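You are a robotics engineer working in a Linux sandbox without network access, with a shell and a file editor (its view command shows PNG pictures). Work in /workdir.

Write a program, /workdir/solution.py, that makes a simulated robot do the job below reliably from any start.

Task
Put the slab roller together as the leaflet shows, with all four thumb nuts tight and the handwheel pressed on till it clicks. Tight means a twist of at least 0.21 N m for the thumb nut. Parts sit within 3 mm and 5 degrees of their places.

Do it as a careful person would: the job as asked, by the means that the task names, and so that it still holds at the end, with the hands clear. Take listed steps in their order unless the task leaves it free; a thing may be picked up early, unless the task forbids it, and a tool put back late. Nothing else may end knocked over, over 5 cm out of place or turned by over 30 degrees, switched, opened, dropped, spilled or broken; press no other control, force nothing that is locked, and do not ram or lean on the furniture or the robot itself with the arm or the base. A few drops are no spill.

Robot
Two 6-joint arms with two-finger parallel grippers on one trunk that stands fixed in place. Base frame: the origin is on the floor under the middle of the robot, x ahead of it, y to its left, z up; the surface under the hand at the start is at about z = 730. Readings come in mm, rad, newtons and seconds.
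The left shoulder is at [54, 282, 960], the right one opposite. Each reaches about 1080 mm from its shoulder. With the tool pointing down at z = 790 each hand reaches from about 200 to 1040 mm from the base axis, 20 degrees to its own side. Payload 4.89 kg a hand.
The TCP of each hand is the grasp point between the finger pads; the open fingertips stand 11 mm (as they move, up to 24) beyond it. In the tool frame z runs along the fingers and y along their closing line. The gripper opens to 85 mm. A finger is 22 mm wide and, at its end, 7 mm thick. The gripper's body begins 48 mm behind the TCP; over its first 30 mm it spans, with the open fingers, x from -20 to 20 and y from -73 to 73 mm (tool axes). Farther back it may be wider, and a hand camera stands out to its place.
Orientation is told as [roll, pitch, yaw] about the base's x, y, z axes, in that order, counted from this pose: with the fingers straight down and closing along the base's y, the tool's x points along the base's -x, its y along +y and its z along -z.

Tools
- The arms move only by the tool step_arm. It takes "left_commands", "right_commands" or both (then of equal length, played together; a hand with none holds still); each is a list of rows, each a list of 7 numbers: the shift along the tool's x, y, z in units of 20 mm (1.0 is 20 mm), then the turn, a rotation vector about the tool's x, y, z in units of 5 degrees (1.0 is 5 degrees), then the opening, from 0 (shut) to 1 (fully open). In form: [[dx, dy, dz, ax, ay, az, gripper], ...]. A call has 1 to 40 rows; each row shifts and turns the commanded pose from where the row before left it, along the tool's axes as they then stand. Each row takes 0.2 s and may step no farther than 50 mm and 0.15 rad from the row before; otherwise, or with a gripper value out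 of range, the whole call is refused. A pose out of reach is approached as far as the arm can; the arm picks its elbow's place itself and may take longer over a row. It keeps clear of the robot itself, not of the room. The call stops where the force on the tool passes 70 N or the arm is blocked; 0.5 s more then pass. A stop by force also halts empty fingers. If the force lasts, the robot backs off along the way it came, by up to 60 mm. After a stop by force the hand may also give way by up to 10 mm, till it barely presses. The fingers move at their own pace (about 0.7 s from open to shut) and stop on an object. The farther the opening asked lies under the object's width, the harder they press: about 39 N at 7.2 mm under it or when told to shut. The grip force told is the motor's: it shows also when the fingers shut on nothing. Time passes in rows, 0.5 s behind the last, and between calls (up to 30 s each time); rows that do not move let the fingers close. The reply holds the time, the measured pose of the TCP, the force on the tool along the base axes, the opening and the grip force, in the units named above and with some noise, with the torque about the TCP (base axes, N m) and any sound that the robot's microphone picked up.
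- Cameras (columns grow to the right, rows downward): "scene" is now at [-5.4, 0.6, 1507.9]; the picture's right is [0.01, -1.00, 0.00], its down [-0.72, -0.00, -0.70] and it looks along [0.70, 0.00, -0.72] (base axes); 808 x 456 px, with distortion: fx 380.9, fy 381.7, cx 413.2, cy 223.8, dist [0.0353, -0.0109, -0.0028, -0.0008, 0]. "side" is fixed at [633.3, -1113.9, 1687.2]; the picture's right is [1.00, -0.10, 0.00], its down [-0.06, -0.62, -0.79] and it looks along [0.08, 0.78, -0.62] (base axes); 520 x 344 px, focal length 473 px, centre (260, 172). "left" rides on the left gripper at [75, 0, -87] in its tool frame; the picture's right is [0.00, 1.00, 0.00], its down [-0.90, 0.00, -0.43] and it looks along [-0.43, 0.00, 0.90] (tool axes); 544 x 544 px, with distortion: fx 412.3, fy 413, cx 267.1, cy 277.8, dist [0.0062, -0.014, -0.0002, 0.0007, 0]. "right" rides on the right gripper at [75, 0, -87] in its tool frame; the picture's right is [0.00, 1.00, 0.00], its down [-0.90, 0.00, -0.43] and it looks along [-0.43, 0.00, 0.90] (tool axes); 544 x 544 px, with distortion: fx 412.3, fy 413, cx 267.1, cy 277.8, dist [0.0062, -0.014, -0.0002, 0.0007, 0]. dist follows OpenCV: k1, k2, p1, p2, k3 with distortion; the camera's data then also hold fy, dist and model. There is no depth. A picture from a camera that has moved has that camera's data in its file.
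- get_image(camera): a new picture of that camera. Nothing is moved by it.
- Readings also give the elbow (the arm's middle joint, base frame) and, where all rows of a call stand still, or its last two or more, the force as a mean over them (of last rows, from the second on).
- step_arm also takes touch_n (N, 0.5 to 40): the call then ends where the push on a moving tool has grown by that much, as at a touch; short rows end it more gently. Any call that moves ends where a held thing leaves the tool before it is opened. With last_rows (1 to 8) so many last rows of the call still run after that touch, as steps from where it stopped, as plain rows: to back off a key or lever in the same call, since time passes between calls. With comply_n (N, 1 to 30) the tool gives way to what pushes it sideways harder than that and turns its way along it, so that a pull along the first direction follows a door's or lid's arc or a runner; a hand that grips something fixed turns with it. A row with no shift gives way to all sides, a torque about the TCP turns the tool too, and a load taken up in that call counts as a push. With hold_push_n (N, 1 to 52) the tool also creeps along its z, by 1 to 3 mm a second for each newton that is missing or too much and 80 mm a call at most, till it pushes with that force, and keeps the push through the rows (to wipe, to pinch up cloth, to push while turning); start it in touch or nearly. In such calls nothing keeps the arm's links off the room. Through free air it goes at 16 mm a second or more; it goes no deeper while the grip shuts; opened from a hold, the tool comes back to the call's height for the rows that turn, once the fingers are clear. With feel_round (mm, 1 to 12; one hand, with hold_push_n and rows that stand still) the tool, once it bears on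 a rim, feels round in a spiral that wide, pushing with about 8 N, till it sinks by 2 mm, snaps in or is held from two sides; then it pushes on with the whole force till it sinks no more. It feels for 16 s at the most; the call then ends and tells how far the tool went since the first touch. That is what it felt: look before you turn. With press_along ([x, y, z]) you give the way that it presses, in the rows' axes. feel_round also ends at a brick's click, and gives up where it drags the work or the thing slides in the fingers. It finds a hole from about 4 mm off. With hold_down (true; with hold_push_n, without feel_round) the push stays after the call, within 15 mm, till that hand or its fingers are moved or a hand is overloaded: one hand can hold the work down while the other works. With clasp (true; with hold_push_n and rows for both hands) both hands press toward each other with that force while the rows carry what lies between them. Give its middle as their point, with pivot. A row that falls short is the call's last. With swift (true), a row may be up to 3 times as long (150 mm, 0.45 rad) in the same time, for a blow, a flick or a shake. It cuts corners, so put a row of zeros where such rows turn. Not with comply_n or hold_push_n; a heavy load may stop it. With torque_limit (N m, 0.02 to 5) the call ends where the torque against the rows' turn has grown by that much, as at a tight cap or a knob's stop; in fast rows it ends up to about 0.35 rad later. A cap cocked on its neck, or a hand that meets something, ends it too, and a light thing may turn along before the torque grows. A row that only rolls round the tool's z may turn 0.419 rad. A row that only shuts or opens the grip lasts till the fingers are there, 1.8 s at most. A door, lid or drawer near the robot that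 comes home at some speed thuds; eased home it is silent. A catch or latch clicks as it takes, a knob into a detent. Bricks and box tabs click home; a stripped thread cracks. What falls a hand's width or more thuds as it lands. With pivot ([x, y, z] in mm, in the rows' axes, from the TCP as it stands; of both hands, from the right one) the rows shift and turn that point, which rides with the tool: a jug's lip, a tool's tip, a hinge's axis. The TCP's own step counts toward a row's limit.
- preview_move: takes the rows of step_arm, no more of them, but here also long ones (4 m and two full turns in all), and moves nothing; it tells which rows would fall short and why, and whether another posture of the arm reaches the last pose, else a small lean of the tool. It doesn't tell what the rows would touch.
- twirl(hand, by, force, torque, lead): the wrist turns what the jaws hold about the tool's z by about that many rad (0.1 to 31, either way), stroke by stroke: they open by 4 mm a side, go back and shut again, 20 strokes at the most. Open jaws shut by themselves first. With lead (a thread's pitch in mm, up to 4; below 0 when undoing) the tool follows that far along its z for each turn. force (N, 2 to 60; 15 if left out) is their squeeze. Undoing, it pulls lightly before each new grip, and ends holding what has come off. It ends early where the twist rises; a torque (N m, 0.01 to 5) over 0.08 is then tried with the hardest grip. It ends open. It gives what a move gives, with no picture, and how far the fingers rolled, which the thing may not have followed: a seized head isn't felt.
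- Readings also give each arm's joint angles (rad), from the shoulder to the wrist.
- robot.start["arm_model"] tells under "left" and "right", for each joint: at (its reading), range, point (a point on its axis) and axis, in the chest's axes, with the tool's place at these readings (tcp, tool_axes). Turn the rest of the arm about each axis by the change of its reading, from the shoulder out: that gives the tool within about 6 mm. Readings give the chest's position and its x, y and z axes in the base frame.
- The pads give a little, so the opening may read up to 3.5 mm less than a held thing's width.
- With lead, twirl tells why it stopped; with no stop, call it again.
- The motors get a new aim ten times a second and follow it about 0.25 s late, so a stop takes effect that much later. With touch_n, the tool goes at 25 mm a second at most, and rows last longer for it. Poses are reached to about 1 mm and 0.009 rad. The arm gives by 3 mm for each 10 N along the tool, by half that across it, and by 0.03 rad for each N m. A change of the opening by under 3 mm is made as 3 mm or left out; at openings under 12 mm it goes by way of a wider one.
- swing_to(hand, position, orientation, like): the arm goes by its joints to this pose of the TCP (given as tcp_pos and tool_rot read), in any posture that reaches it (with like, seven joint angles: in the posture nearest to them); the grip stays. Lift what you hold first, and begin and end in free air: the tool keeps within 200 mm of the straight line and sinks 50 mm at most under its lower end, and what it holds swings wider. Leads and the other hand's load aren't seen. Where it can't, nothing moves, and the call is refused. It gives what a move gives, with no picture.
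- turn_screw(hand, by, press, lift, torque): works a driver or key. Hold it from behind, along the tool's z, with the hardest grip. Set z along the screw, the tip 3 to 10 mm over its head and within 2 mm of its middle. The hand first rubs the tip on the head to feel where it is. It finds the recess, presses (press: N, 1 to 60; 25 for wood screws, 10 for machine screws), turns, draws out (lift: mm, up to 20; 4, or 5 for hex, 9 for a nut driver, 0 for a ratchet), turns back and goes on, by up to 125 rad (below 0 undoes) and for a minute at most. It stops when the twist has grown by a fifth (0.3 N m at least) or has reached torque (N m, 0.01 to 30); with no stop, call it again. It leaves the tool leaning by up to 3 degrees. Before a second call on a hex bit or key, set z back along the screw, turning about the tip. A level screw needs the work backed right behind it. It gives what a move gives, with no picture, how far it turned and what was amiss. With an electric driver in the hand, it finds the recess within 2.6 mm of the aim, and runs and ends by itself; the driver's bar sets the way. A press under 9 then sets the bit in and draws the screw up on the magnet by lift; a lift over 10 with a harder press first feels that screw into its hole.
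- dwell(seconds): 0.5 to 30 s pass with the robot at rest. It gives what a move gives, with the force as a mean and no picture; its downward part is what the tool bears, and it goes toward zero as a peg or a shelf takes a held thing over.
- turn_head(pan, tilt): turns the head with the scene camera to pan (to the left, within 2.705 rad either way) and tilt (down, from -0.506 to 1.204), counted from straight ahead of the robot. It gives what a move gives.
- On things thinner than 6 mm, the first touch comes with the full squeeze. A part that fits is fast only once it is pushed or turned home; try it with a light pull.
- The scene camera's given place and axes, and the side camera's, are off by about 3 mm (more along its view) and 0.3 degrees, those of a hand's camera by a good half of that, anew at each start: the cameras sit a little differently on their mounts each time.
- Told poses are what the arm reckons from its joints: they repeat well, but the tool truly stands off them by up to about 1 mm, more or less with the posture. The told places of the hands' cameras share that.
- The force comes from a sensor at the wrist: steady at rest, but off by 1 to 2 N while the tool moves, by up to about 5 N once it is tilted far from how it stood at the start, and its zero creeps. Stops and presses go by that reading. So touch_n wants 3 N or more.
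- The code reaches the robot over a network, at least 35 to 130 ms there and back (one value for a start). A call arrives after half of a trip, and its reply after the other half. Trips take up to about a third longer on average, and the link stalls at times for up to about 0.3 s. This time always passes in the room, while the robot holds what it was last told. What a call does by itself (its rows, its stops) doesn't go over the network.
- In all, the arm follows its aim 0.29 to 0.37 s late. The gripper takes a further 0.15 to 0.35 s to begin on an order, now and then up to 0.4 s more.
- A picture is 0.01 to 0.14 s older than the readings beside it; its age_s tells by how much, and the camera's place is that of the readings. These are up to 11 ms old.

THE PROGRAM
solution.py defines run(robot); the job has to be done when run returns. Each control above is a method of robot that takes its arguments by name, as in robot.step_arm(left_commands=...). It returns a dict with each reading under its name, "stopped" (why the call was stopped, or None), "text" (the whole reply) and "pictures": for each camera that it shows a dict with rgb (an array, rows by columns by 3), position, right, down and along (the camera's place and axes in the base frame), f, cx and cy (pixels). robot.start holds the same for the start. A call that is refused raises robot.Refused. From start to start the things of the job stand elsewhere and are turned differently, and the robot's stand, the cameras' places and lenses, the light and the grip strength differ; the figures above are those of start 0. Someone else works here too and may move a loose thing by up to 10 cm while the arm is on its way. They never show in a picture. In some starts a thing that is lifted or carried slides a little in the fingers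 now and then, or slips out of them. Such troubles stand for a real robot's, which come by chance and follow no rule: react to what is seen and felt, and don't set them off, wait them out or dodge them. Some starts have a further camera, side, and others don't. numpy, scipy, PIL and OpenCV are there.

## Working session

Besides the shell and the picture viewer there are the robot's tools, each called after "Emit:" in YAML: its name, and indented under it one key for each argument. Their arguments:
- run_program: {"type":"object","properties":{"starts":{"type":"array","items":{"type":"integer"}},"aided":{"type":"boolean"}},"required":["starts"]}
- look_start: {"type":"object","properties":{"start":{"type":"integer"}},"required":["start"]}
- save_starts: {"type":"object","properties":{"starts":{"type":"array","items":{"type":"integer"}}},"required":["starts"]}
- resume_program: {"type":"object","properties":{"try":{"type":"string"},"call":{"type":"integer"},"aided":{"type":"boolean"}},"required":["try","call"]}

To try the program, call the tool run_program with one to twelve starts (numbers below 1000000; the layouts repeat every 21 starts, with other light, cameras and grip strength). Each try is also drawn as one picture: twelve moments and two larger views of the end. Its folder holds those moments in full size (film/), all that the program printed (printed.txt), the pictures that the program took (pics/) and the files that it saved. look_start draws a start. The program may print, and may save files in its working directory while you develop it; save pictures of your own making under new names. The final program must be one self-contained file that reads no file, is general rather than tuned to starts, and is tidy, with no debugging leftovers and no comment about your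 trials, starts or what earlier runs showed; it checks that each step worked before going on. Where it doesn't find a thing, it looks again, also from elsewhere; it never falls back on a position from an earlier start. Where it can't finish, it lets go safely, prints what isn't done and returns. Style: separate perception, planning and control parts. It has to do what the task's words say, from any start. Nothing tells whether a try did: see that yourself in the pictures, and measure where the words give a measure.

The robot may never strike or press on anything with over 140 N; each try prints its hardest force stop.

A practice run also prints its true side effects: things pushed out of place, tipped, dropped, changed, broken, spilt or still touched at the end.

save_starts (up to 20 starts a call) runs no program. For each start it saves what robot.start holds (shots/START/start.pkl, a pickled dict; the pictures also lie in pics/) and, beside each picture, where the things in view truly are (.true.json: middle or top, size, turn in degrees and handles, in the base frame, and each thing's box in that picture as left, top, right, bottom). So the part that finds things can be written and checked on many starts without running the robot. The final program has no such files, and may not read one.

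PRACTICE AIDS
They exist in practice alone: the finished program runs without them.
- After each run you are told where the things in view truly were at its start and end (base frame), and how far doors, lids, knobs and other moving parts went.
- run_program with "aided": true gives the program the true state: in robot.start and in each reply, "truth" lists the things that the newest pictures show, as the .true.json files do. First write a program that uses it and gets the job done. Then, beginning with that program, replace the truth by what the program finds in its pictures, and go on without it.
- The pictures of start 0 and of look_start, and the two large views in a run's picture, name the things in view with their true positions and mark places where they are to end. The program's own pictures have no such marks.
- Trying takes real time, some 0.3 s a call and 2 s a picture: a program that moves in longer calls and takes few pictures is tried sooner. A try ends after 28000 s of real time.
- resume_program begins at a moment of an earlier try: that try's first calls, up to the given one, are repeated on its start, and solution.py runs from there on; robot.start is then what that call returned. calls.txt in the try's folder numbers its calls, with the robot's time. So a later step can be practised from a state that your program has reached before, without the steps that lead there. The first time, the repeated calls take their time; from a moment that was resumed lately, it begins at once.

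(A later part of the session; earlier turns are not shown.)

```bash
cd /workdir; cat dev/sol.py dev/t_find.py dev/t_plan.py dev/x_survey.py dev/cam0.py; ls runs runs/007_start0 runs/007_start0/pics; cat runs/007_start0/calls.txt | head -40
```

```text
import glob as _g, sys, json, pickle, time, os
for _f in sorted(_g.glob('/workdir/src/[a-y]_*.py')): exec(compile(open(_f).read(),_f,'exec'))
import glob
VERB=[0]
def note(*a):
    if VERB[0]: print(*a)
from cam0 import load
np.set_printoptions(precision=2,suppress=True,linewidth=200)
KINDS={k.name:k for k in STEPS}
def truth(i):
    seen={}
    for f in sorted(glob.glob(f'/workdir/shots/{i}/pics/*.true.json')):
        for t in json.load(open(f))['things']: seen[(t['name'],tuple(t['centre']))]=t
    out=[]
    for (n,c),t in seen.items():
        c=vec(*c); R=np.eye(3)
        if 'block' in n or 'cap' in n or 'guard' in n: R=turn(Z*math.radians(t['yaw']+90))
        if 'cap' in n: c[2]=762
        if 'gap' in n: c[2]=767.5
        if 'driven' in n: c[1]+=20.5
        if 'nut' in n: R=turn(Y*math.radians(t['tilt']))
        out.append((KINDS[n],pose(c,R),t))
    b=[T for n,T,t in out if n is PLAIN][0][:3,3]+(149,259.7,-8)
    return out,b
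def draw(view,things,others=(),s=1.0,col=(0,255,0),im=None):
    im=cv2.resize(view.rgb,None,fx=s,fy=s,interpolation=cv2.INTER_CUBIC) if im is None else im
    for sh,T in things:
        P=apply(T,sh.edges(apply(inverse(T),view.T[:3,3]))[0]); ok=view.sees(P,[(sh,T)]+list(others))
        for u in view.project(P[ok])[0]: cv2.circle(im,tuple(((u+0.5)*s-0.5).round().astype(int)),1 if s>1.2 else 0,col,-1)
    return im
def sheet(ims,cols,out='/tmp/m.png'):
    h=max(i.shape[0] for i in ims); w=max(i.shape[1] for i in ims); W=np.zeros((h*((len(ims)+cols-1)//cols),w*cols,3),np.uint8)
    for k,i in enumerate(ims): W[(k//cols)*h:(k//cols)*h+i.shape[0],(k%cols)*w:(k%cols)*w+i.shape[1]]=i
    cv2.imwrite(out,W[...,::-1])
from sol import *
def survey(run):
    fs=sorted(glob.glob(f'/workdir/runs/{run}/pics/*.png')); L={k:Lens() for k in('scene','left','right')}; V={k:[] for k in L}
    for f in fs:
        k=f[:-4].split('_')[-1]
        if k in L and not os.path.basename(f).startswith('000'): V[k].append(View(load(f),L[k],None if k=='scene' else 85.))
    for k in V: V[k][0].learn_cast()
    Bs=[]
    for k in('left','right'):
        B=find_base(V[k]); B,sh=calibrate(V[k],B,[]); Bs.append(B)
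    B=pose((Bs[0][:3,3]+Bs[1][:3,3])/2,turn(Z*heading(Bs[0][:3,0]+Bs[1][:3,0])))
    for k,b in zip(('left','right'),Bs): L[k].offset=B[:3,3]-b[:3,3]
    sc=V['scene'][0]; L['scene'].offset=B[:3,3]-find_base([sc])[:3,3]
    hv=V['left']+V['right']; bd=find_board(sc,hv,B,[(BASE_SHAPE,B)])
    return World(B,bd,find_leaflet(sc,B,bd)),hv,sc,Bs
if __name__=='__main__':
  VERB[0]=int(os.environ.get('V',0)); ims=[]
  for run in sys.argv[1:]:
    t0=time.time(); W,hv,sc,Bs=survey(run); tr,b=truth(int(run.split('start')[1])%21); t1=time.time()
    W.find_all(hv)
    print(run,[(B[:3,3]-b).round(2) for B in Bs],[np.degrees(turn_of(B[:3,:3])).round(2) for B in Bs],W.board.ravel(),'%.1f %.1f'%(t1-t0,time.time()-t1))
    o=[]
    for p in W.parts:
        if p.T is None: o.append(p.kind.name+' MISSING'); continue
        c=[(np.linalg.norm(T[:3,3]-p.T[:3,3]),T) for k,T,t in tr if k is p.kind]
        if not c or min(x[0] for x in c)>15: o.append(f'{p.kind.name[:5]} at {(p.T[:3,3]-b).round()} axis {p.T[:3,p.kind.spin or 0]}'); continue
        d,T=min(c,key=lambda x:x[0]); o.append(f'{p.kind.name[:3]} {d:.1f}/{np.degrees(gap(p.kind.nearest(p.T,T),T)[1]):.1f}')
    print('  ',' | '.join(o))
    ims+=[draw(v,W.things(),W.things()) for v in hv]
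  sheet(ims[:6],3)
from sol import *
class FakeArm:
    def __init__(s,start,side):
        s.side=side; s.kinematics=Kinematics(start,side); s.parked=False; s.tcp=tool_pose((380,540 if side=='left' else -540,1080))
def world_of(i):
    tr,b=truth(i); s=pickle.load(open(f'/workdir/shots/{i}/start.pkl','rb')); B=pose(b); bd=np.array([[-194.5,-427],[154,451.3]])
    v=View(s['pictures']['scene'],Lens()); v.learn_cast(); v.lens.offset=b-find_base([v])[:3,3]
    W=World(B,bd,find_leaflet(v,B,bd))
    for k,T,t in tr:
        if k is NUT and t['tilt']: T=pose(T[:3,3],turn(Y*math.radians(t['tilt'])))
        [p for p in W.of(k) if p.T is None][0].T=T
    W.of(WHEEL)[0].T=pose(b+(86.5,-366,41)); W.of(NUT)[3].T=pose(b+(10,-330+200,0)*0+(200,-330,-18)) if 0 else pose(b+(240,-350,-18))
    W.add_stands()
    return W,[FakeArm(s,'left'),FakeArm(s,'right')]
if __name__=='__main__':
  for i in map(int,sys.argv[1:]):
    W,arms=world_of(i); print('start',i,W.base[:2,3].round()); t00=time.time()
    for kind in STEPS:
        for seat in kind.seats:
            for n in range(4):
                t0=time.time(); parts=[p for p in W.of(kind) if p.seat is None]
                P=plan_seating(W,arms,parts,seat)
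                if P is None or P.cost>7: P=plan_resting(W,arms,parts,seat) or P
                if P is None: print('  NO PLAN',kind.name,seat[:3,3]); parts[0].seat=seat; parts[0].T=W.base@seat; break
                g=P.grip; room=Room(W,P.part); hover=shifted(P.put.tool,-way_in(W,kind)*((kind.entry+12-P.put.short) if P.seat is not None else 20))
                R=plan_route(room,P.arm,shifted(P.take.tool,Z*25),hover,g.width,(kind.shape,inverse(g.G)),40)
                if os.environ.get('V') or P.cost>3.5 or P.seat is None or R is None:
                  print(f'  {kind.name[:9]:9} {"seat" if P.seat is not None else "REST"} {P.arm.side[0]} c{P.cost:.1f} g{g.cost:.1f} take {P.take.cost:.1f} l{lean_of(P.take.tool)/DEGREE:.0f} o{P.take.opening-g.width:.0f} put {P.put.cost:.1f} l{lean_of(P.put.tool)/DEGREE:.0f} s{P.put.short} from {(P.part.T[:2,3]-W.base[:2,3]).round()} to {((P.put.tool@inverse(g.G))[:2,3]-W.base[:2,3]).round()} route {R and (len(R),round(max(T[2,3] for T in R)))} {time.time()-t0:.1f}s')
                P.part.T=shifted(P.put.tool,-Z*P.put.short)@inverse(g.G); P.part.seat=P.seat; P.arm.tcp=P.put.tool
                if P.seat is not None: break
    print('  total %.0f s'%(time.time()-t00))
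def run(robot):
    arms=[Arm(robot,s) for s in ('left','right')]
    scene=Lens()
    v=View(robot.start['pictures']['scene'],scene); v.learn_cast(); B=find_base([v])
    def park(a): a.move(tool_pose((380,a.sign*540,1080)))
    for a in arms: a.move(shifted(a.aim,Z*max(0,1080-a.aim[2,3]))); park(a)
    robot.get_image(camera='scene')
    for a in arms:
        for tg,yaw,d in (((-10,290,-14),0,480),((40,0,0),-90,430),((0,300,-14),50,430)):
            T=look_pose(apply(B,vec(*tg)*(1,a.sign,1)),a.sign*yaw*DEGREE,d)
            q=a.kinematics.solve(T)
            a.move(T); a.look(); print(a.side,q is not None and (q-a.joints[a.kinematics.moving]).round(3),a.stopped,(a.tcp-T)[:3,3].round(1),a.bias.round(1))
        park(a)
import numpy as np, json, cv2, glob
from PIL import Image
def load(path):
    d=json.load(open(path.replace('.png','.json'))); d['rgb']=np.array(Image.open(path).convert('RGB')); return d
def ray(d,uv):
    K=np.array([[d['f'],0,d['cx']],[0,d.get('fy',d['f']),d['cy']],[0,0,1]])
    n=cv2.undistortPoints(np.array(uv,float).reshape(-1,1,2),K,np.array(d.get('dist',[0]*5),float)).reshape(-1,2)
    R=np.array([d['right'],d['down'],d['along']]).T
    v=np.c_[n,np.ones(len(n))]@R.T
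    return np.array(d['position']), v/np.linalg.norm(v,axis=1,keepdims=True)
def onz(d,uv,z):
    o,v=ray(d,uv); return o+v*((z-o[2])/v[:,2:3])
def tri(obs):
    A=np.zeros((3,3));b=np.zeros(3)
    for d,uv in obs:
        o,v=ray(d,uv); v=v[0]; M=np.eye(3)-np.outer(v,v); A+=M; b+=M@o
    return np.linalg.solve(A,b)
runs:
002_start1
003_start1
004_start1
005_start14
006_start1
007_start0
007_start11
007_start12
007_start14

runs/007_start0:
calls.txt
film
film.png
pics
printed.txt
solution.py

runs/007_start0/pics:
000_left.json
000_left.png
000_right.json
000_right.png
000_scene.json
000_scene.png
000_side.json
000_side.png
006_scene.json
006_scene.png
008_left.json
008_left.png
011_left.json
011_left.png
014_left.json
014_left.png
018_right.json
018_right.png
020_right.json
020_right.png
023_right.json
023_right.png
1 1.4 s step_arm
2 3.9 s step_arm
3 5.0 s step_arm
4 7.7 s step_arm
5 7.7 s get_image
6 11.1 s step_arm
7 11.1 s get_image
8 14.2 s step_arm
9 14.2 s get_image
10 19.2 s step_arm
11 19.3 s get_image
12 22.4 s step_arm
13 24.8 s step_arm
14 24.9 s get_image
15 27.8 s step_arm
16 27.8 s get_image
17 31.9 s step_arm
18 32.0 s get_image
19 34.8 s step_arm
```

View /workdir/start0/pics/000_scene.png

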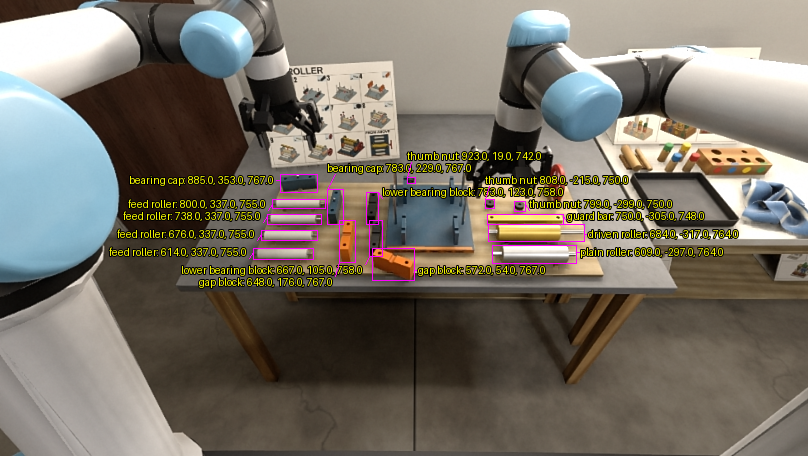

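```bash
cd /workdir; cut -c1-230 runs/006_start1/printed.txt | head -90; sed -n 1,200p runs/006_start1/solution.py | tail -62
```

```text
            if distance > radius * 1.05:
                n = max(1, int(length / self.SPACING - 0.6))
                line = start + np.outer(np.arange(1, n + 1) / (n + 1) * length, along)
                c = radius / distance
                for side in (-1, 1):
                    points.append(line + c * (c * out + side * math.sqrt(1 - c * c) * np.cross(along, out)))
                    tangents.append(np.tile(along, (n, 1)))
        return np.vstack(points), np.vstack(tangents)

    def hides(self, eye, points, grow=-0.3):
        """Which points lie behind or within the shape, seen from eye (all in the shape's frame)."""
        ray = eye - points
        ray = np.where(np.abs(ray) < 1e-9, 1e-9, ray)
        hidden = np.zeros(len(points), bool)
        for lo, hi in self.boxes:
            a, b = (lo - grow - points) / ray, (hi + grow - points) / ray
            enter, leave = np.minimum(a, b).max(1), np.maximum(a, b).min(1)
            hidden |= (np.maximum(enter, 0) < np.minimum(leave, 1))
        for start, axis, length, radius in self.rods:
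            q = points - start
            a, b = (-grow - q[:, axis]) / ray[:, axis], (length + grow - q[:, axis]) / ray[:, axis]
            q, d = np.delete(q, axis, 1), np.delete(ray, axis, 1)
            dd, qd = (d * d).sum(1), (q * d).sum(1)
            root = qd * qd - dd * ((q * q).sum(1) - (radius + grow) ** 2)
            half = np.sqrt(np.maximum(root, 0))
            enter = np.maximum(np.minimum(a, b), (-qd - half) / dd)
            leave = np.minimum(np.maximum(a, b), (-qd + half) / dd)
            hidden |= (root > 0) & (np.maximum(enter, 0) < np.minimum(leave, 1))
        return hidden

    def distance(self, points):
        """Distance of points from the shape, below zero within it."""
        nearest = np.full(len(points), np.inf)
        outside = [np.maximum(lo - points, points - hi) for lo, hi in self.boxes]
        for start, axis, length, radius in self.rods:
            q = points - start
            outside.append(np.c_[np.linalg.norm(np.delete(q, axis, 1), axis=1) - radius,
                                 np.abs(q[:, axis] - length / 2) - length / 2])
        for d in outside:
            nearest = np.minimum(nearest, np.linalg.norm(np.maximum(d, 0), axis=1) + np.minimum(d.max(1), 0))
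        return nearest

    def skin(self, spacing):
        """Points spread over the surfaces of the boxes and rods."""
        points = []
        for lo, hi in self.boxes:
            axes = [np.linspace(a, b, max(2, math.ceil((b - a) / spacing) + 1)) for a, b in zip(lo, hi)]
            grid = np.stack(np.meshgrid(*axes), -1).reshape(-1, 3)
            points.append(grid[(np.isclose(grid, lo) | np.isclose(grid, hi)).any(1)])
        for start, axis, length, radius in self.rods:
            a = np.linspace(0, 2 * math.pi, max(6, math.ceil(2 * math.pi * radius / spacing)), endpoint=False)
            u, v = np.eye(3)[(axis + 1) % 3], np.eye(3)[(axis + 2) % 3]
            circle = start + radius * (np.outer(np.cos(a), u) + np.outer(np.sin(a), v))
            for s in np.linspace(0, length, max(2, math.ceil(length / spacing) + 1)):
                points.append(circle + np.eye(3)[axis] * s)
        return np.vstack(points)


import pickle
LOG=open('log.txt','w')
def log(*a): print(*a,file=LOG,flush=True)
np.set_printoptions(precision=2,suppress=True,linewidth=200)
```

```bash
cd /workdir; ls runs/006_start1 | head -40; cut -c1-200 runs/006_start1/log.txt | head -100; grep -n "def run" -A60 runs/006_start1/solution.py | cut -c1-220 | head -90
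```

```text
calls.txt
film
film.png
left001.pkl
left002.pkl
left003.pkl
left004.pkl
left005.pkl
left006.pkl
left007.pkl
left008.pkl
left009.pkl
left010.pkl
left011.pkl
left012.pkl
left013.pkl
left014.pkl
left015.pkl
left016.pkl
left017.pkl
left018.pkl
left019.pkl
left020.pkl
left021.pkl
left022.pkl
left023.pkl
left024.pkl
left025.pkl
left026.pkl
left027.pkl
left028.pkl
left029.pkl
left030.pkl
log.txt
pics
printed.txt
right001.pkl
right002.pkl
right003.pkl
right004.pkl
move 2.1 right [ 448.7 -399.8 1050.6] [0.004, -0.002, 0.002] err [-1.3  0.2  0.6] F [-0.6  1.3  0.2] M [-0.18 -0.07 -0.02] o 85.2 0.0 []
move 5.2 left [682.7 222.2 832.2] [0.0, 0.005, 0.0] err [-0.4  -0.5  -0.13] F [0.3 0.2 0.1] M [-0.03  0.05 -0.02] o 36.3 0.2 []
pic left 1
move 6.6 left [683.1 223.  828.5] [-0.003, 0.003, 0.0] err [ 0.    0.3  46.17] F [ 1.   1.2 -0.6] M [-0.03  0.09  0.05] o 36.3 0.0 ["stopped in row 3 (left hand): the force on the tool changed by as m
jaws 7.9 left [683.  223.  828.7] [-0.003, 0.003, 0.0] err [-0.1  0.   0.2] F [ 0.6  0.1 -0.3] M [-0.01  0.09 -0.02] o 0.0 32.9 []
pic left 2
move 9.2 left [683.1 222.5 813. ] [0.005, -0.003, 0.0] err [ 0.   -0.2   0.67] F [ 0.  -0.8  0.4] M [0.11 0.   0.  ] o 0.0 33.3 []
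move 10.9 left [ 681.9  222.2 1000.3] [0.005, -0.003, 0.0] err [-1.2 -0.5  0.3] F [ 0.6 -0.4 -0.7] M [ 0.06  0.09 -0.02] o 0.0 33.1 []
move 13.2 left [656.9 -30.7 940.1] [0.005, -0.002, 0.0] err [-1.3  -1.3  -0.23] F [-0.7  0.   0.4] M [ 0.   -0.08 -0.01] o 0.0 32.8 []
pic left 3
enter 16.1 left [657.1 -30.3 919.2] [0.005, -0.002, 0.0] err [-1.1  -0.9  -1.13] F [-0.1 -1.  -0.1] M [ 0.14 -0.01  0.01] o 0.0 32.8 []
rest 17.4 left [657.1 -30.3 919.2] [0.005, -0.002, 0.0] err [-1.1  -0.9  -1.13] F [-0.1 -0.8  0.1] M [ 0.12 -0.02  0.02] o 0.0 32.9 []
down 23.1 left [657.6 -30.  811.3] [0.0, -0.01, 0.0] err [-0.6  -0.6  16.97] F [-0.3 -0.7  1.3] M [ 0.1  -0.09  0.  ] o 0.0 33.3 ["stopped in row 26 (left hand): the force on the tool changed by as mu
pic left 4
jaws 24.6 left [657.7 -30.1 811.6] [0.0, -0.002, 0.0] err [ 0.1 -0.1  0.3] F [-0.2 -0.2  0.2] M [ 0.02 -0.03  0.  ] o 34.1 0.0 []
pic left 5
move 27.4 left [658.6 -30.2 999.6] [0.0, -0.002, 0.0] err [ 1.  -0.2 -0.4] F [-0.2 -0.2 -0.4] M [ 0.03 -0.01 -0.01] o 34.1 0.0 []
move 30.7 left [517.9 208.1 834. ] [-0.002, 0.008, -0.14] err [-0.1   0.35  1.67] F [ 0.1 -0.5  0.3] M [0.07 0.03 0.  ] o 36.9 0.0 []
pic left 6
move 33.5 left [517.9 207.8 784. ] [-0.002, 0.007, -0.14] err [-0.1   0.05  1.67] F [-0.3 -1.  -0.2] M [ 0.15 -0.04  0.  ] o 36.9 0.1 []
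jaws 34.9 left [517.9 207.8 784.1] [-0.002, 0.007, -0.14] err [-0.1   0.05  1.77] F [-0.7 -0.9  0. ] M [ 0.09 -0.09  0.01] o 22.0 43.7 []
pic left 7
move 36.3 left [518.7 208.  814.5] [-0.002, 0.007, -0.14] err [0.7  0.25 2.17] F [-0.2 -1.1 -1.5] M [ 0.15 -0.02 -0.01] o 22.0 43.6 []
move 38.0 left [ 519.2  208.2 1001.6] [-0.002, 0.007, -0.14] err [1.2  0.45 1.6 ] F [ 0.5 -0.5 -1.6] M [ 0.05  0.06 -0.03] o 22.0 43.6 []
move 39.8 left [659.4 155.8 940.7] [0.0, 0.005, -0.002] err [1.2  0.   0.37] F [ 0.4 -0.9 -0.6] M [0.12 0.07 0.02] o 22.0 43.9 []
pic left 8
enter 42.6 left [659.  155.8 920.9] [0.0, 0.005, -0.002] err [0.8  0.   0.57] F [-0.1 -0.5 -1.1] M [0.06 0.   0.02] o 22.0 43.3 []
rest 44.0 left [659.  155.8 920.8] [0.0, 0.007, -0.002] err [0.8  0.   0.47] F [ 0.  -0.3 -0.7] M [0.03 0.03 0.01] o 22.0 43.5 []
down 45.2 left [659.  155.8 920.8] [0.0, 0.007, -0.002] err [  0.8    0.   126.47] F [ 0.5 -0.7 -0.6] M [0.06 0.06 0.02] o 22.0 43.2 ["stopped in row 3 (left hand): the force on the tool changed by as
pic left 9
jaws 46.6 left [659.  155.8 920.8] [0.0, 0.007, -0.002] err [0. 0. 0.] F [ 0.  -0.3 -0.5] M [0.03 0.   0.01] o 34.4 0.0 []
pic left 10
move 48.3 left [ 659.2  155.9 1000.2] [0.0, 0.005, -0.002] err [0.2 0.1 0.2] F [ 0.3 -0.6 -0.8] M [ 0.08  0.04 -0.01] o 34.4 0.0 []
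move 50.8 left [ 449.1  398.7 1049.7] [0.0, -0.002, -0.004] err [-0.9 -1.3 -0.3] F [ 0.6 -0.8  0. ] M [0.13 0.06 0.01] o 34.4 0.1 []
move 55.3 right [ 507.8 -196.8  822.5] [0.002, -0.002, 1.574] err [-1.5   0.2  -0.01] F [ 0.2 -0.1 -0.6] M [0.02 0.02 0.01] o 62.3 0.1 []
pic right 1
move 58.1 right [ 508.3 -196.8  772.6] [0.0, -0.002, 1.574] err [-1.    0.2   0.09] F [ 0.7 -0.2  0.1] M [0.04 0.09 0.01] o 62.3 0.0 []
jaws 60.1 right [ 508.3 -196.7  772.9] [0.0, -0.003, 1.574] err [-1.    0.3   0.39] F [ 0.2 -0.6  0.3] M [-0.03  0.   -0.02] o 45.0 43.0 []
pic right 2
move 61.5 right [ 508.8 -197.   802.8] [0.0, -0.002, 1.574] err [-0.5   0.    0.29] F [ 0.3 -0.5 -3.8] M [ 0.08  0.03 -0.02] o 45.0 43.2 []
move 63.2 right [ 508.  -197.2  999.5] [0.002, -0.002, 1.574] err [-1.3 -0.2 -0.5] F [ 0.9 -0.1 -4.3] M [0.03 0.11 0.  ] o 45.0 43.0 []
move 66.6 right [656.9  63.3 836.2] [0.0, -0.002, 1.574] err [-1.3   0.7   0.19] F [-0.7 -0.4 -3.5] M [ 0.05 -0.11  0.01] o 45.0 43.6 ['heard: thud']
pic right 3
seat 70.4 right [657.5  63.6 794.4] [-0.002, -0.016, 1.574] err [-0.7   1.    1.39] F [-0.4  0.8  1. ] M [ 0.36 -0.01  0.02] o 45.0 42.9 []
jaws 72.2 right [657.4  63.7 794.6] [0.0, -0.016, 1.574] err [-0.8   1.1   1.59] F [ 0.  -0.1  0.3] M [ 0.03 -0.01  0.  ] o 55.5 0.0 []
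pic right 4
move 75.2 right [656.8  63.1 999.6] [-0.002, 0.002, 1.574] err [-1.4  0.5 -0.4] F [ 0.1 -0.1 -0.1] M [0.02 0.01 0.  ] o 55.5 0.1 []
move 78.5 right [ 448.7 -400.2 1048.4] [0.002, 0.0, 0.004] err [-1.3 -0.2 -1.6] F [-0.5  0.5  0.4] M [-0.07 -0.06 -0.01] o 55.5 0.2 []
move 82.7 left [490.4  36.2 851.2] [0.0, 0.0, 1.508] err [ 0.2  -0.5  -0.13] F [-0.5 -0.2  0.3] M [ 0.01 -0.07  0.01] o 37.2 0.1 []
pic left 11
move 85.5 left [490.3  36.4 801.3] [0.0, 0.0, 1.506] err [ 0.1  -0.3  -0.03] F [-0.4  0.3  0.9] M [-0.04 -0.05  0.  ] o 37.2 0.0 []
jaws 87.0 left [490.4  36.6 800.4] [0.0, 0.0, 1.506] err [ 0.2  -0.1  -0.93] F [-0.5  0.   1.3] M [ 0.   -0.03  0.  ] o 22.0 44.0 []
pic left 12
move 88.5 left [490.1  36.7 830.2] [0.0, 0.0, 1.506] err [-0.1   0.   -1.13] F [-0.3  0.3 -1.9] M [-0.03 -0.04 -0.02] o 22.0 44.0 []
move 90.2 left [489.7  36.4 999.5] [0.0, 0.0, 1.506] err [-0.5 -0.3 -0.5] F [ 0.4 -0.7 -2. ] M [0.08 0.07 0.  ] o 22.0 43.7 []
move 93.3 left [660.  -29.7 958.4] [0.004, 0.0, 0.007] err [ 0.3  -0.3  -0.93] F [-0.5 -0.2 -0.9] M [ 0.03 -0.06  0.02] o 22.0 44.4 []
pic left 13
enter 95.4 left [660.3 -29.9 953.3] [0.003, 0.0, -0.002] err [ 0.6  -0.5  13.97] F [-0.3 -0.7  0.7] M [0.06 0.   0.  ] o 22.0 43.6 ["stopped in row 7 (left hand): the force on the tool changed by as m
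rest 96.9 left [660.3 -29.8 953.3] [0.003, 0.0, -0.002] err [0.  0.1 0. ] F [ 0.1 -0.5  0.1] M [0.04 0.   0.02] o 22.0 43.4 []
feel 108.0 left [657.7 -28.5 873.2] [0.003, 0.0, -0.002] err [ -2.6   1.4 -80.1] F [-0.3 -0.2 -0.6] M [ 0.03 -0.04  0.01] o 22.0 43.6 ['the left tool went since the first touch: [-2.4, 1.1, -80.2]']
down 110.0 left [657.4 -28.9 845. ] [0.003, 0.0, -0.002] err [-0.3  -0.4  -0.33] F [-0.6  0.  -0.6] M [-0.02 -0.06  0.02] o 22.0 44.2 []
pic left 14
jaws 111.4 left [657.5 -28.8 845.4] [0.003, 0.0, -0.002] err [-0.2  -0.3   0.07] F [-0.5  0.4  0.6] M [-0.06 -0.06  0.  ] o 34.4 0.1 []
pic left 15
move 113.9 left [657.3 -28.2 999.7] [0.003, 0.0, -0.002] err [-0.4  0.3 -0.3] F [ 0.  -0.5 -1.1] M [ 0.09  0.01 -0.01] o 34.4 0.1 []
move 117.2 left [659.4 273.1 851.1] [0.002, 0.004, -0.314] err [-1.7   0.5  -0.23] F [ 0.4 -0.3  0.3] M [0.03 0.07 0.02] o 34.4 0.0 []
pic left 16
move 120.0 left [659.6 273.  801. ] [0.002, 0.002, -0.314] err [-1.5   0.4  -0.33] F [ 0.5 -0.8  1.7] M [0.11 0.09 0.  ] o 34.4 0.1 []
jaws 121.6 left [659.6 273.  801.1] [0.002, 0.002, -0.314] err [-1.5   0.4  -0.23] F [ 0.6 -0.7  1.8] M [0.12 0.09 0.01] o 22.0 43.6 []
pic left 17
move 123.0 left [659.5 273.2 831. ] [0.002, 0.002, -0.314] err [-1.6   0.6  -0.33] F [-0.5 -0.1 -2.7] M [ 0.01 -0.05 -0.03] o 22.0 43.9 []
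move 124.7 left [659.3 273.3 999.3] [0.002, 0.003, -0.312] err [-1.8  0.7 -0.7] F [ 0.5 -0.6 -2.2] M [0.07 0.09 0.  ] o 22.0 43.8 []
move 126.4 left [656.8 152.8 959.2] [0.0, -0.002, 0.0] err [-1.4   0.2  -0.13] F [-0.6 -0.2 -1.4] M [ 0.05 -0.07  0.01] o 22.0 43.4 []
pic left 18
enter 128.3 left [657.3 152.6 954. ] [0.0, 0.002, 0.0] err [-0.9   0.   14.67] F [ 0.5 -0.5  1. ] M [0.06 0.13 0.03] o 22.0 44.1 ["stopped in row 6 (left hand): the force on the tool changed by as muc
rest 129.7 left [657.2 152.6 954. ] [0.0, 0.0, 0.0] err [-0.1  0.   0. ] F [ 0.2 -0.9  0.5] M [0.13 0.09 0.03] o 22.0 44.5 []
feel 140.6 left [656.1 155.8 873.6] [-0.007, -0.018, 0.0] err [ -1.2   3.2 -80.4] F [ 0.4  0.3 -1.4] M [-0.05  0.07  0.  ] o 22.0 44.3 ['the left tool went since the first touch: [-1.4, 3.2, -80.4]']
down 142.5 left [656.5 155.6 847.7] [-0.005, -0.012, 0.0] err [ 0.4  -0.2   2.37] F [0.2 0.6 3.7] M [-0.02  0.27  0.02] o 22.0 44.1 []
pic left 19
jaws 144.4 left [656.6 155.6 847.6] [-0.005, -0.01, 0.0] err [ 0.5  -0.2   2.27] F [0.3 0.1 0.6] M [-0.02  0.04  0.03] o 34.4 0.1 []
pic left 20
move 146.8 left [655.2 155.3 999.9] [-0.005, -0.019, 0.0] err [-0.9 -0.5 -0.1] F [ 0.7 -0.3 -0.4] M [ 0.05  0.11 -0.02] o 34.4 0.0 []
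move 149.3 left [ 448.3  398.3 1050. ] [0.0, -0.003, 0.007] err [-1.7 -1.7  0. ] F [ 0.3 -0.6 -0.6] M [0.1  0.07 0.02] o 34.4 0.1 []
move 153.9 right [ 582.4 -196.7  821.6] [0.004, 0.002, 1.573] err [-1.9   0.3  -0.91] F [-0.5  0.5  0.6] M [-0.06 -0.08  0.01] o 61.7 0.1 []
pic right 5
move 156.7 right [ 582.6 -196.7  771.3] [0.002, 0.0, 1.573] err [-1.7   0.3  -1.21] F [-0.2  0.2  0.6] M [-0.04 -0.04  0.01] o 61.7 0.2 []
jaws 158.8 right [ 582.7 -196.6  771.7] [0.0, 0.0, 1.572] err [-1.6   0.4  -0.81] F [0.2 0.2 0.2] M [ 0.14 -0.02 -0.05] o 45.0 43.7 []
pic right 6
move 160.3 right [ 582.2 -196.9  802. ] [0.0, 0.0, 1.572] err [-2.1   0.1  -0.51] F [ 0.1  0.1 -3.5] M [ 0.01  0.01 -0.02] o 45.0 43.8 []
move 162.0 right [ 582.  -197.1  998.7] [0.002, 0.0, 1.572] err [-2.3 -0.1 -1.3] F [-0.2 -0.3 -4.6] M [ 0.06 -0.03  0.  ] o 45.0 43.5 []
move 164.7 right [655.4  63.6 885.8] [0.0, 0.0, 1.572] err [-2.8   1.   -1.21] F [-0.7 -0.6 -4.2] M [ 0.1 -0.1  0. ] o 44.3 43.0 []
pic right 7
seat 168.6 right [656.3  63.3 844.1] [-0.002, -0.011, 1.567] err [-1.9   0.7   0.09] F [1.9 0.  0.8] M [ 0.27 -0.02 -0.13] o 44.3 43.2 []
jaws 170.3 right [656.2  63.4 844.2] [0.0, -0.014, 1.567] err [-2.    0.8   0.19] F [-0.5  0.2 -0.3] M [-0.02 -0.07  0.  ] o 55.5 0.0 []
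pic right 8
move 172.8 right [655.5  62.8 998.4] [-0.002, 0.002, 1.574] err [-2.7  0.2 -1.6] F [-0.4 -0.1 -0.4] M [ 0.03 -0.07 -0.02] o 55.5 0.0 []
move 176.2 right [ 448.6 -400.4 1047.7] [0.004, -0.002, 0.005] err [-1.4 -0.4 -2.3] F [-0.6  0.2  0.7] M [-0.02 -0.07 -0.02] o 55.5 0.1 []
move 179.7 left [681.8 328.3 840.4] [0.003, 0.0, 0.007] err [-1.2  -0.2   1.07] F [ 0.  -0.1  0. ] M [0.02 0.01 0.02] o 34.4 0.0 []
pic left 21
move 182.5 left [682.2 328.6 789.9] [0.003, 0.0, 0.007] err [-0.8   0.1   0.57] F [ 0.1 -0.7  0.5] M [0.1  0.02 0.01] o 34.4 0.0 []
254:def run(robot):
255-    L,R=Arm(robot,'left'),Arm(robot,'right')
256-    R.move(tool_pose((450,-400,1050)))
257-    block(L,683.1,222.7,0,32,-1,0)
258-    block(L,518,207.75,-8,32,1,0,(0,1.2))
259-    L.move(tool_pose((450,400,1050)))
260-    roller(R,509.3,-197,32,math.pi/2)
261-    R.move(tool_pose((450,-400,1050)))
262-    block(L,490.2,36.7,86.4,51,-1,32,(1.5,0))
263-    block(L,661.1,272.6,-18,51,1,32,(0,-2))
264-    L.move(tool_pose((450,400,1050)))
265-    roller(R,584.3,-197,83,math.pi/2)
266-    R.move(tool_pose((450,-400,1050)))
267-    block(L,683,328.5,0,39,-1,83)
268-    block(L,464,293.7,-80,39,1,83)
269-    L.move(tool_pose((450,400,1050)))
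```

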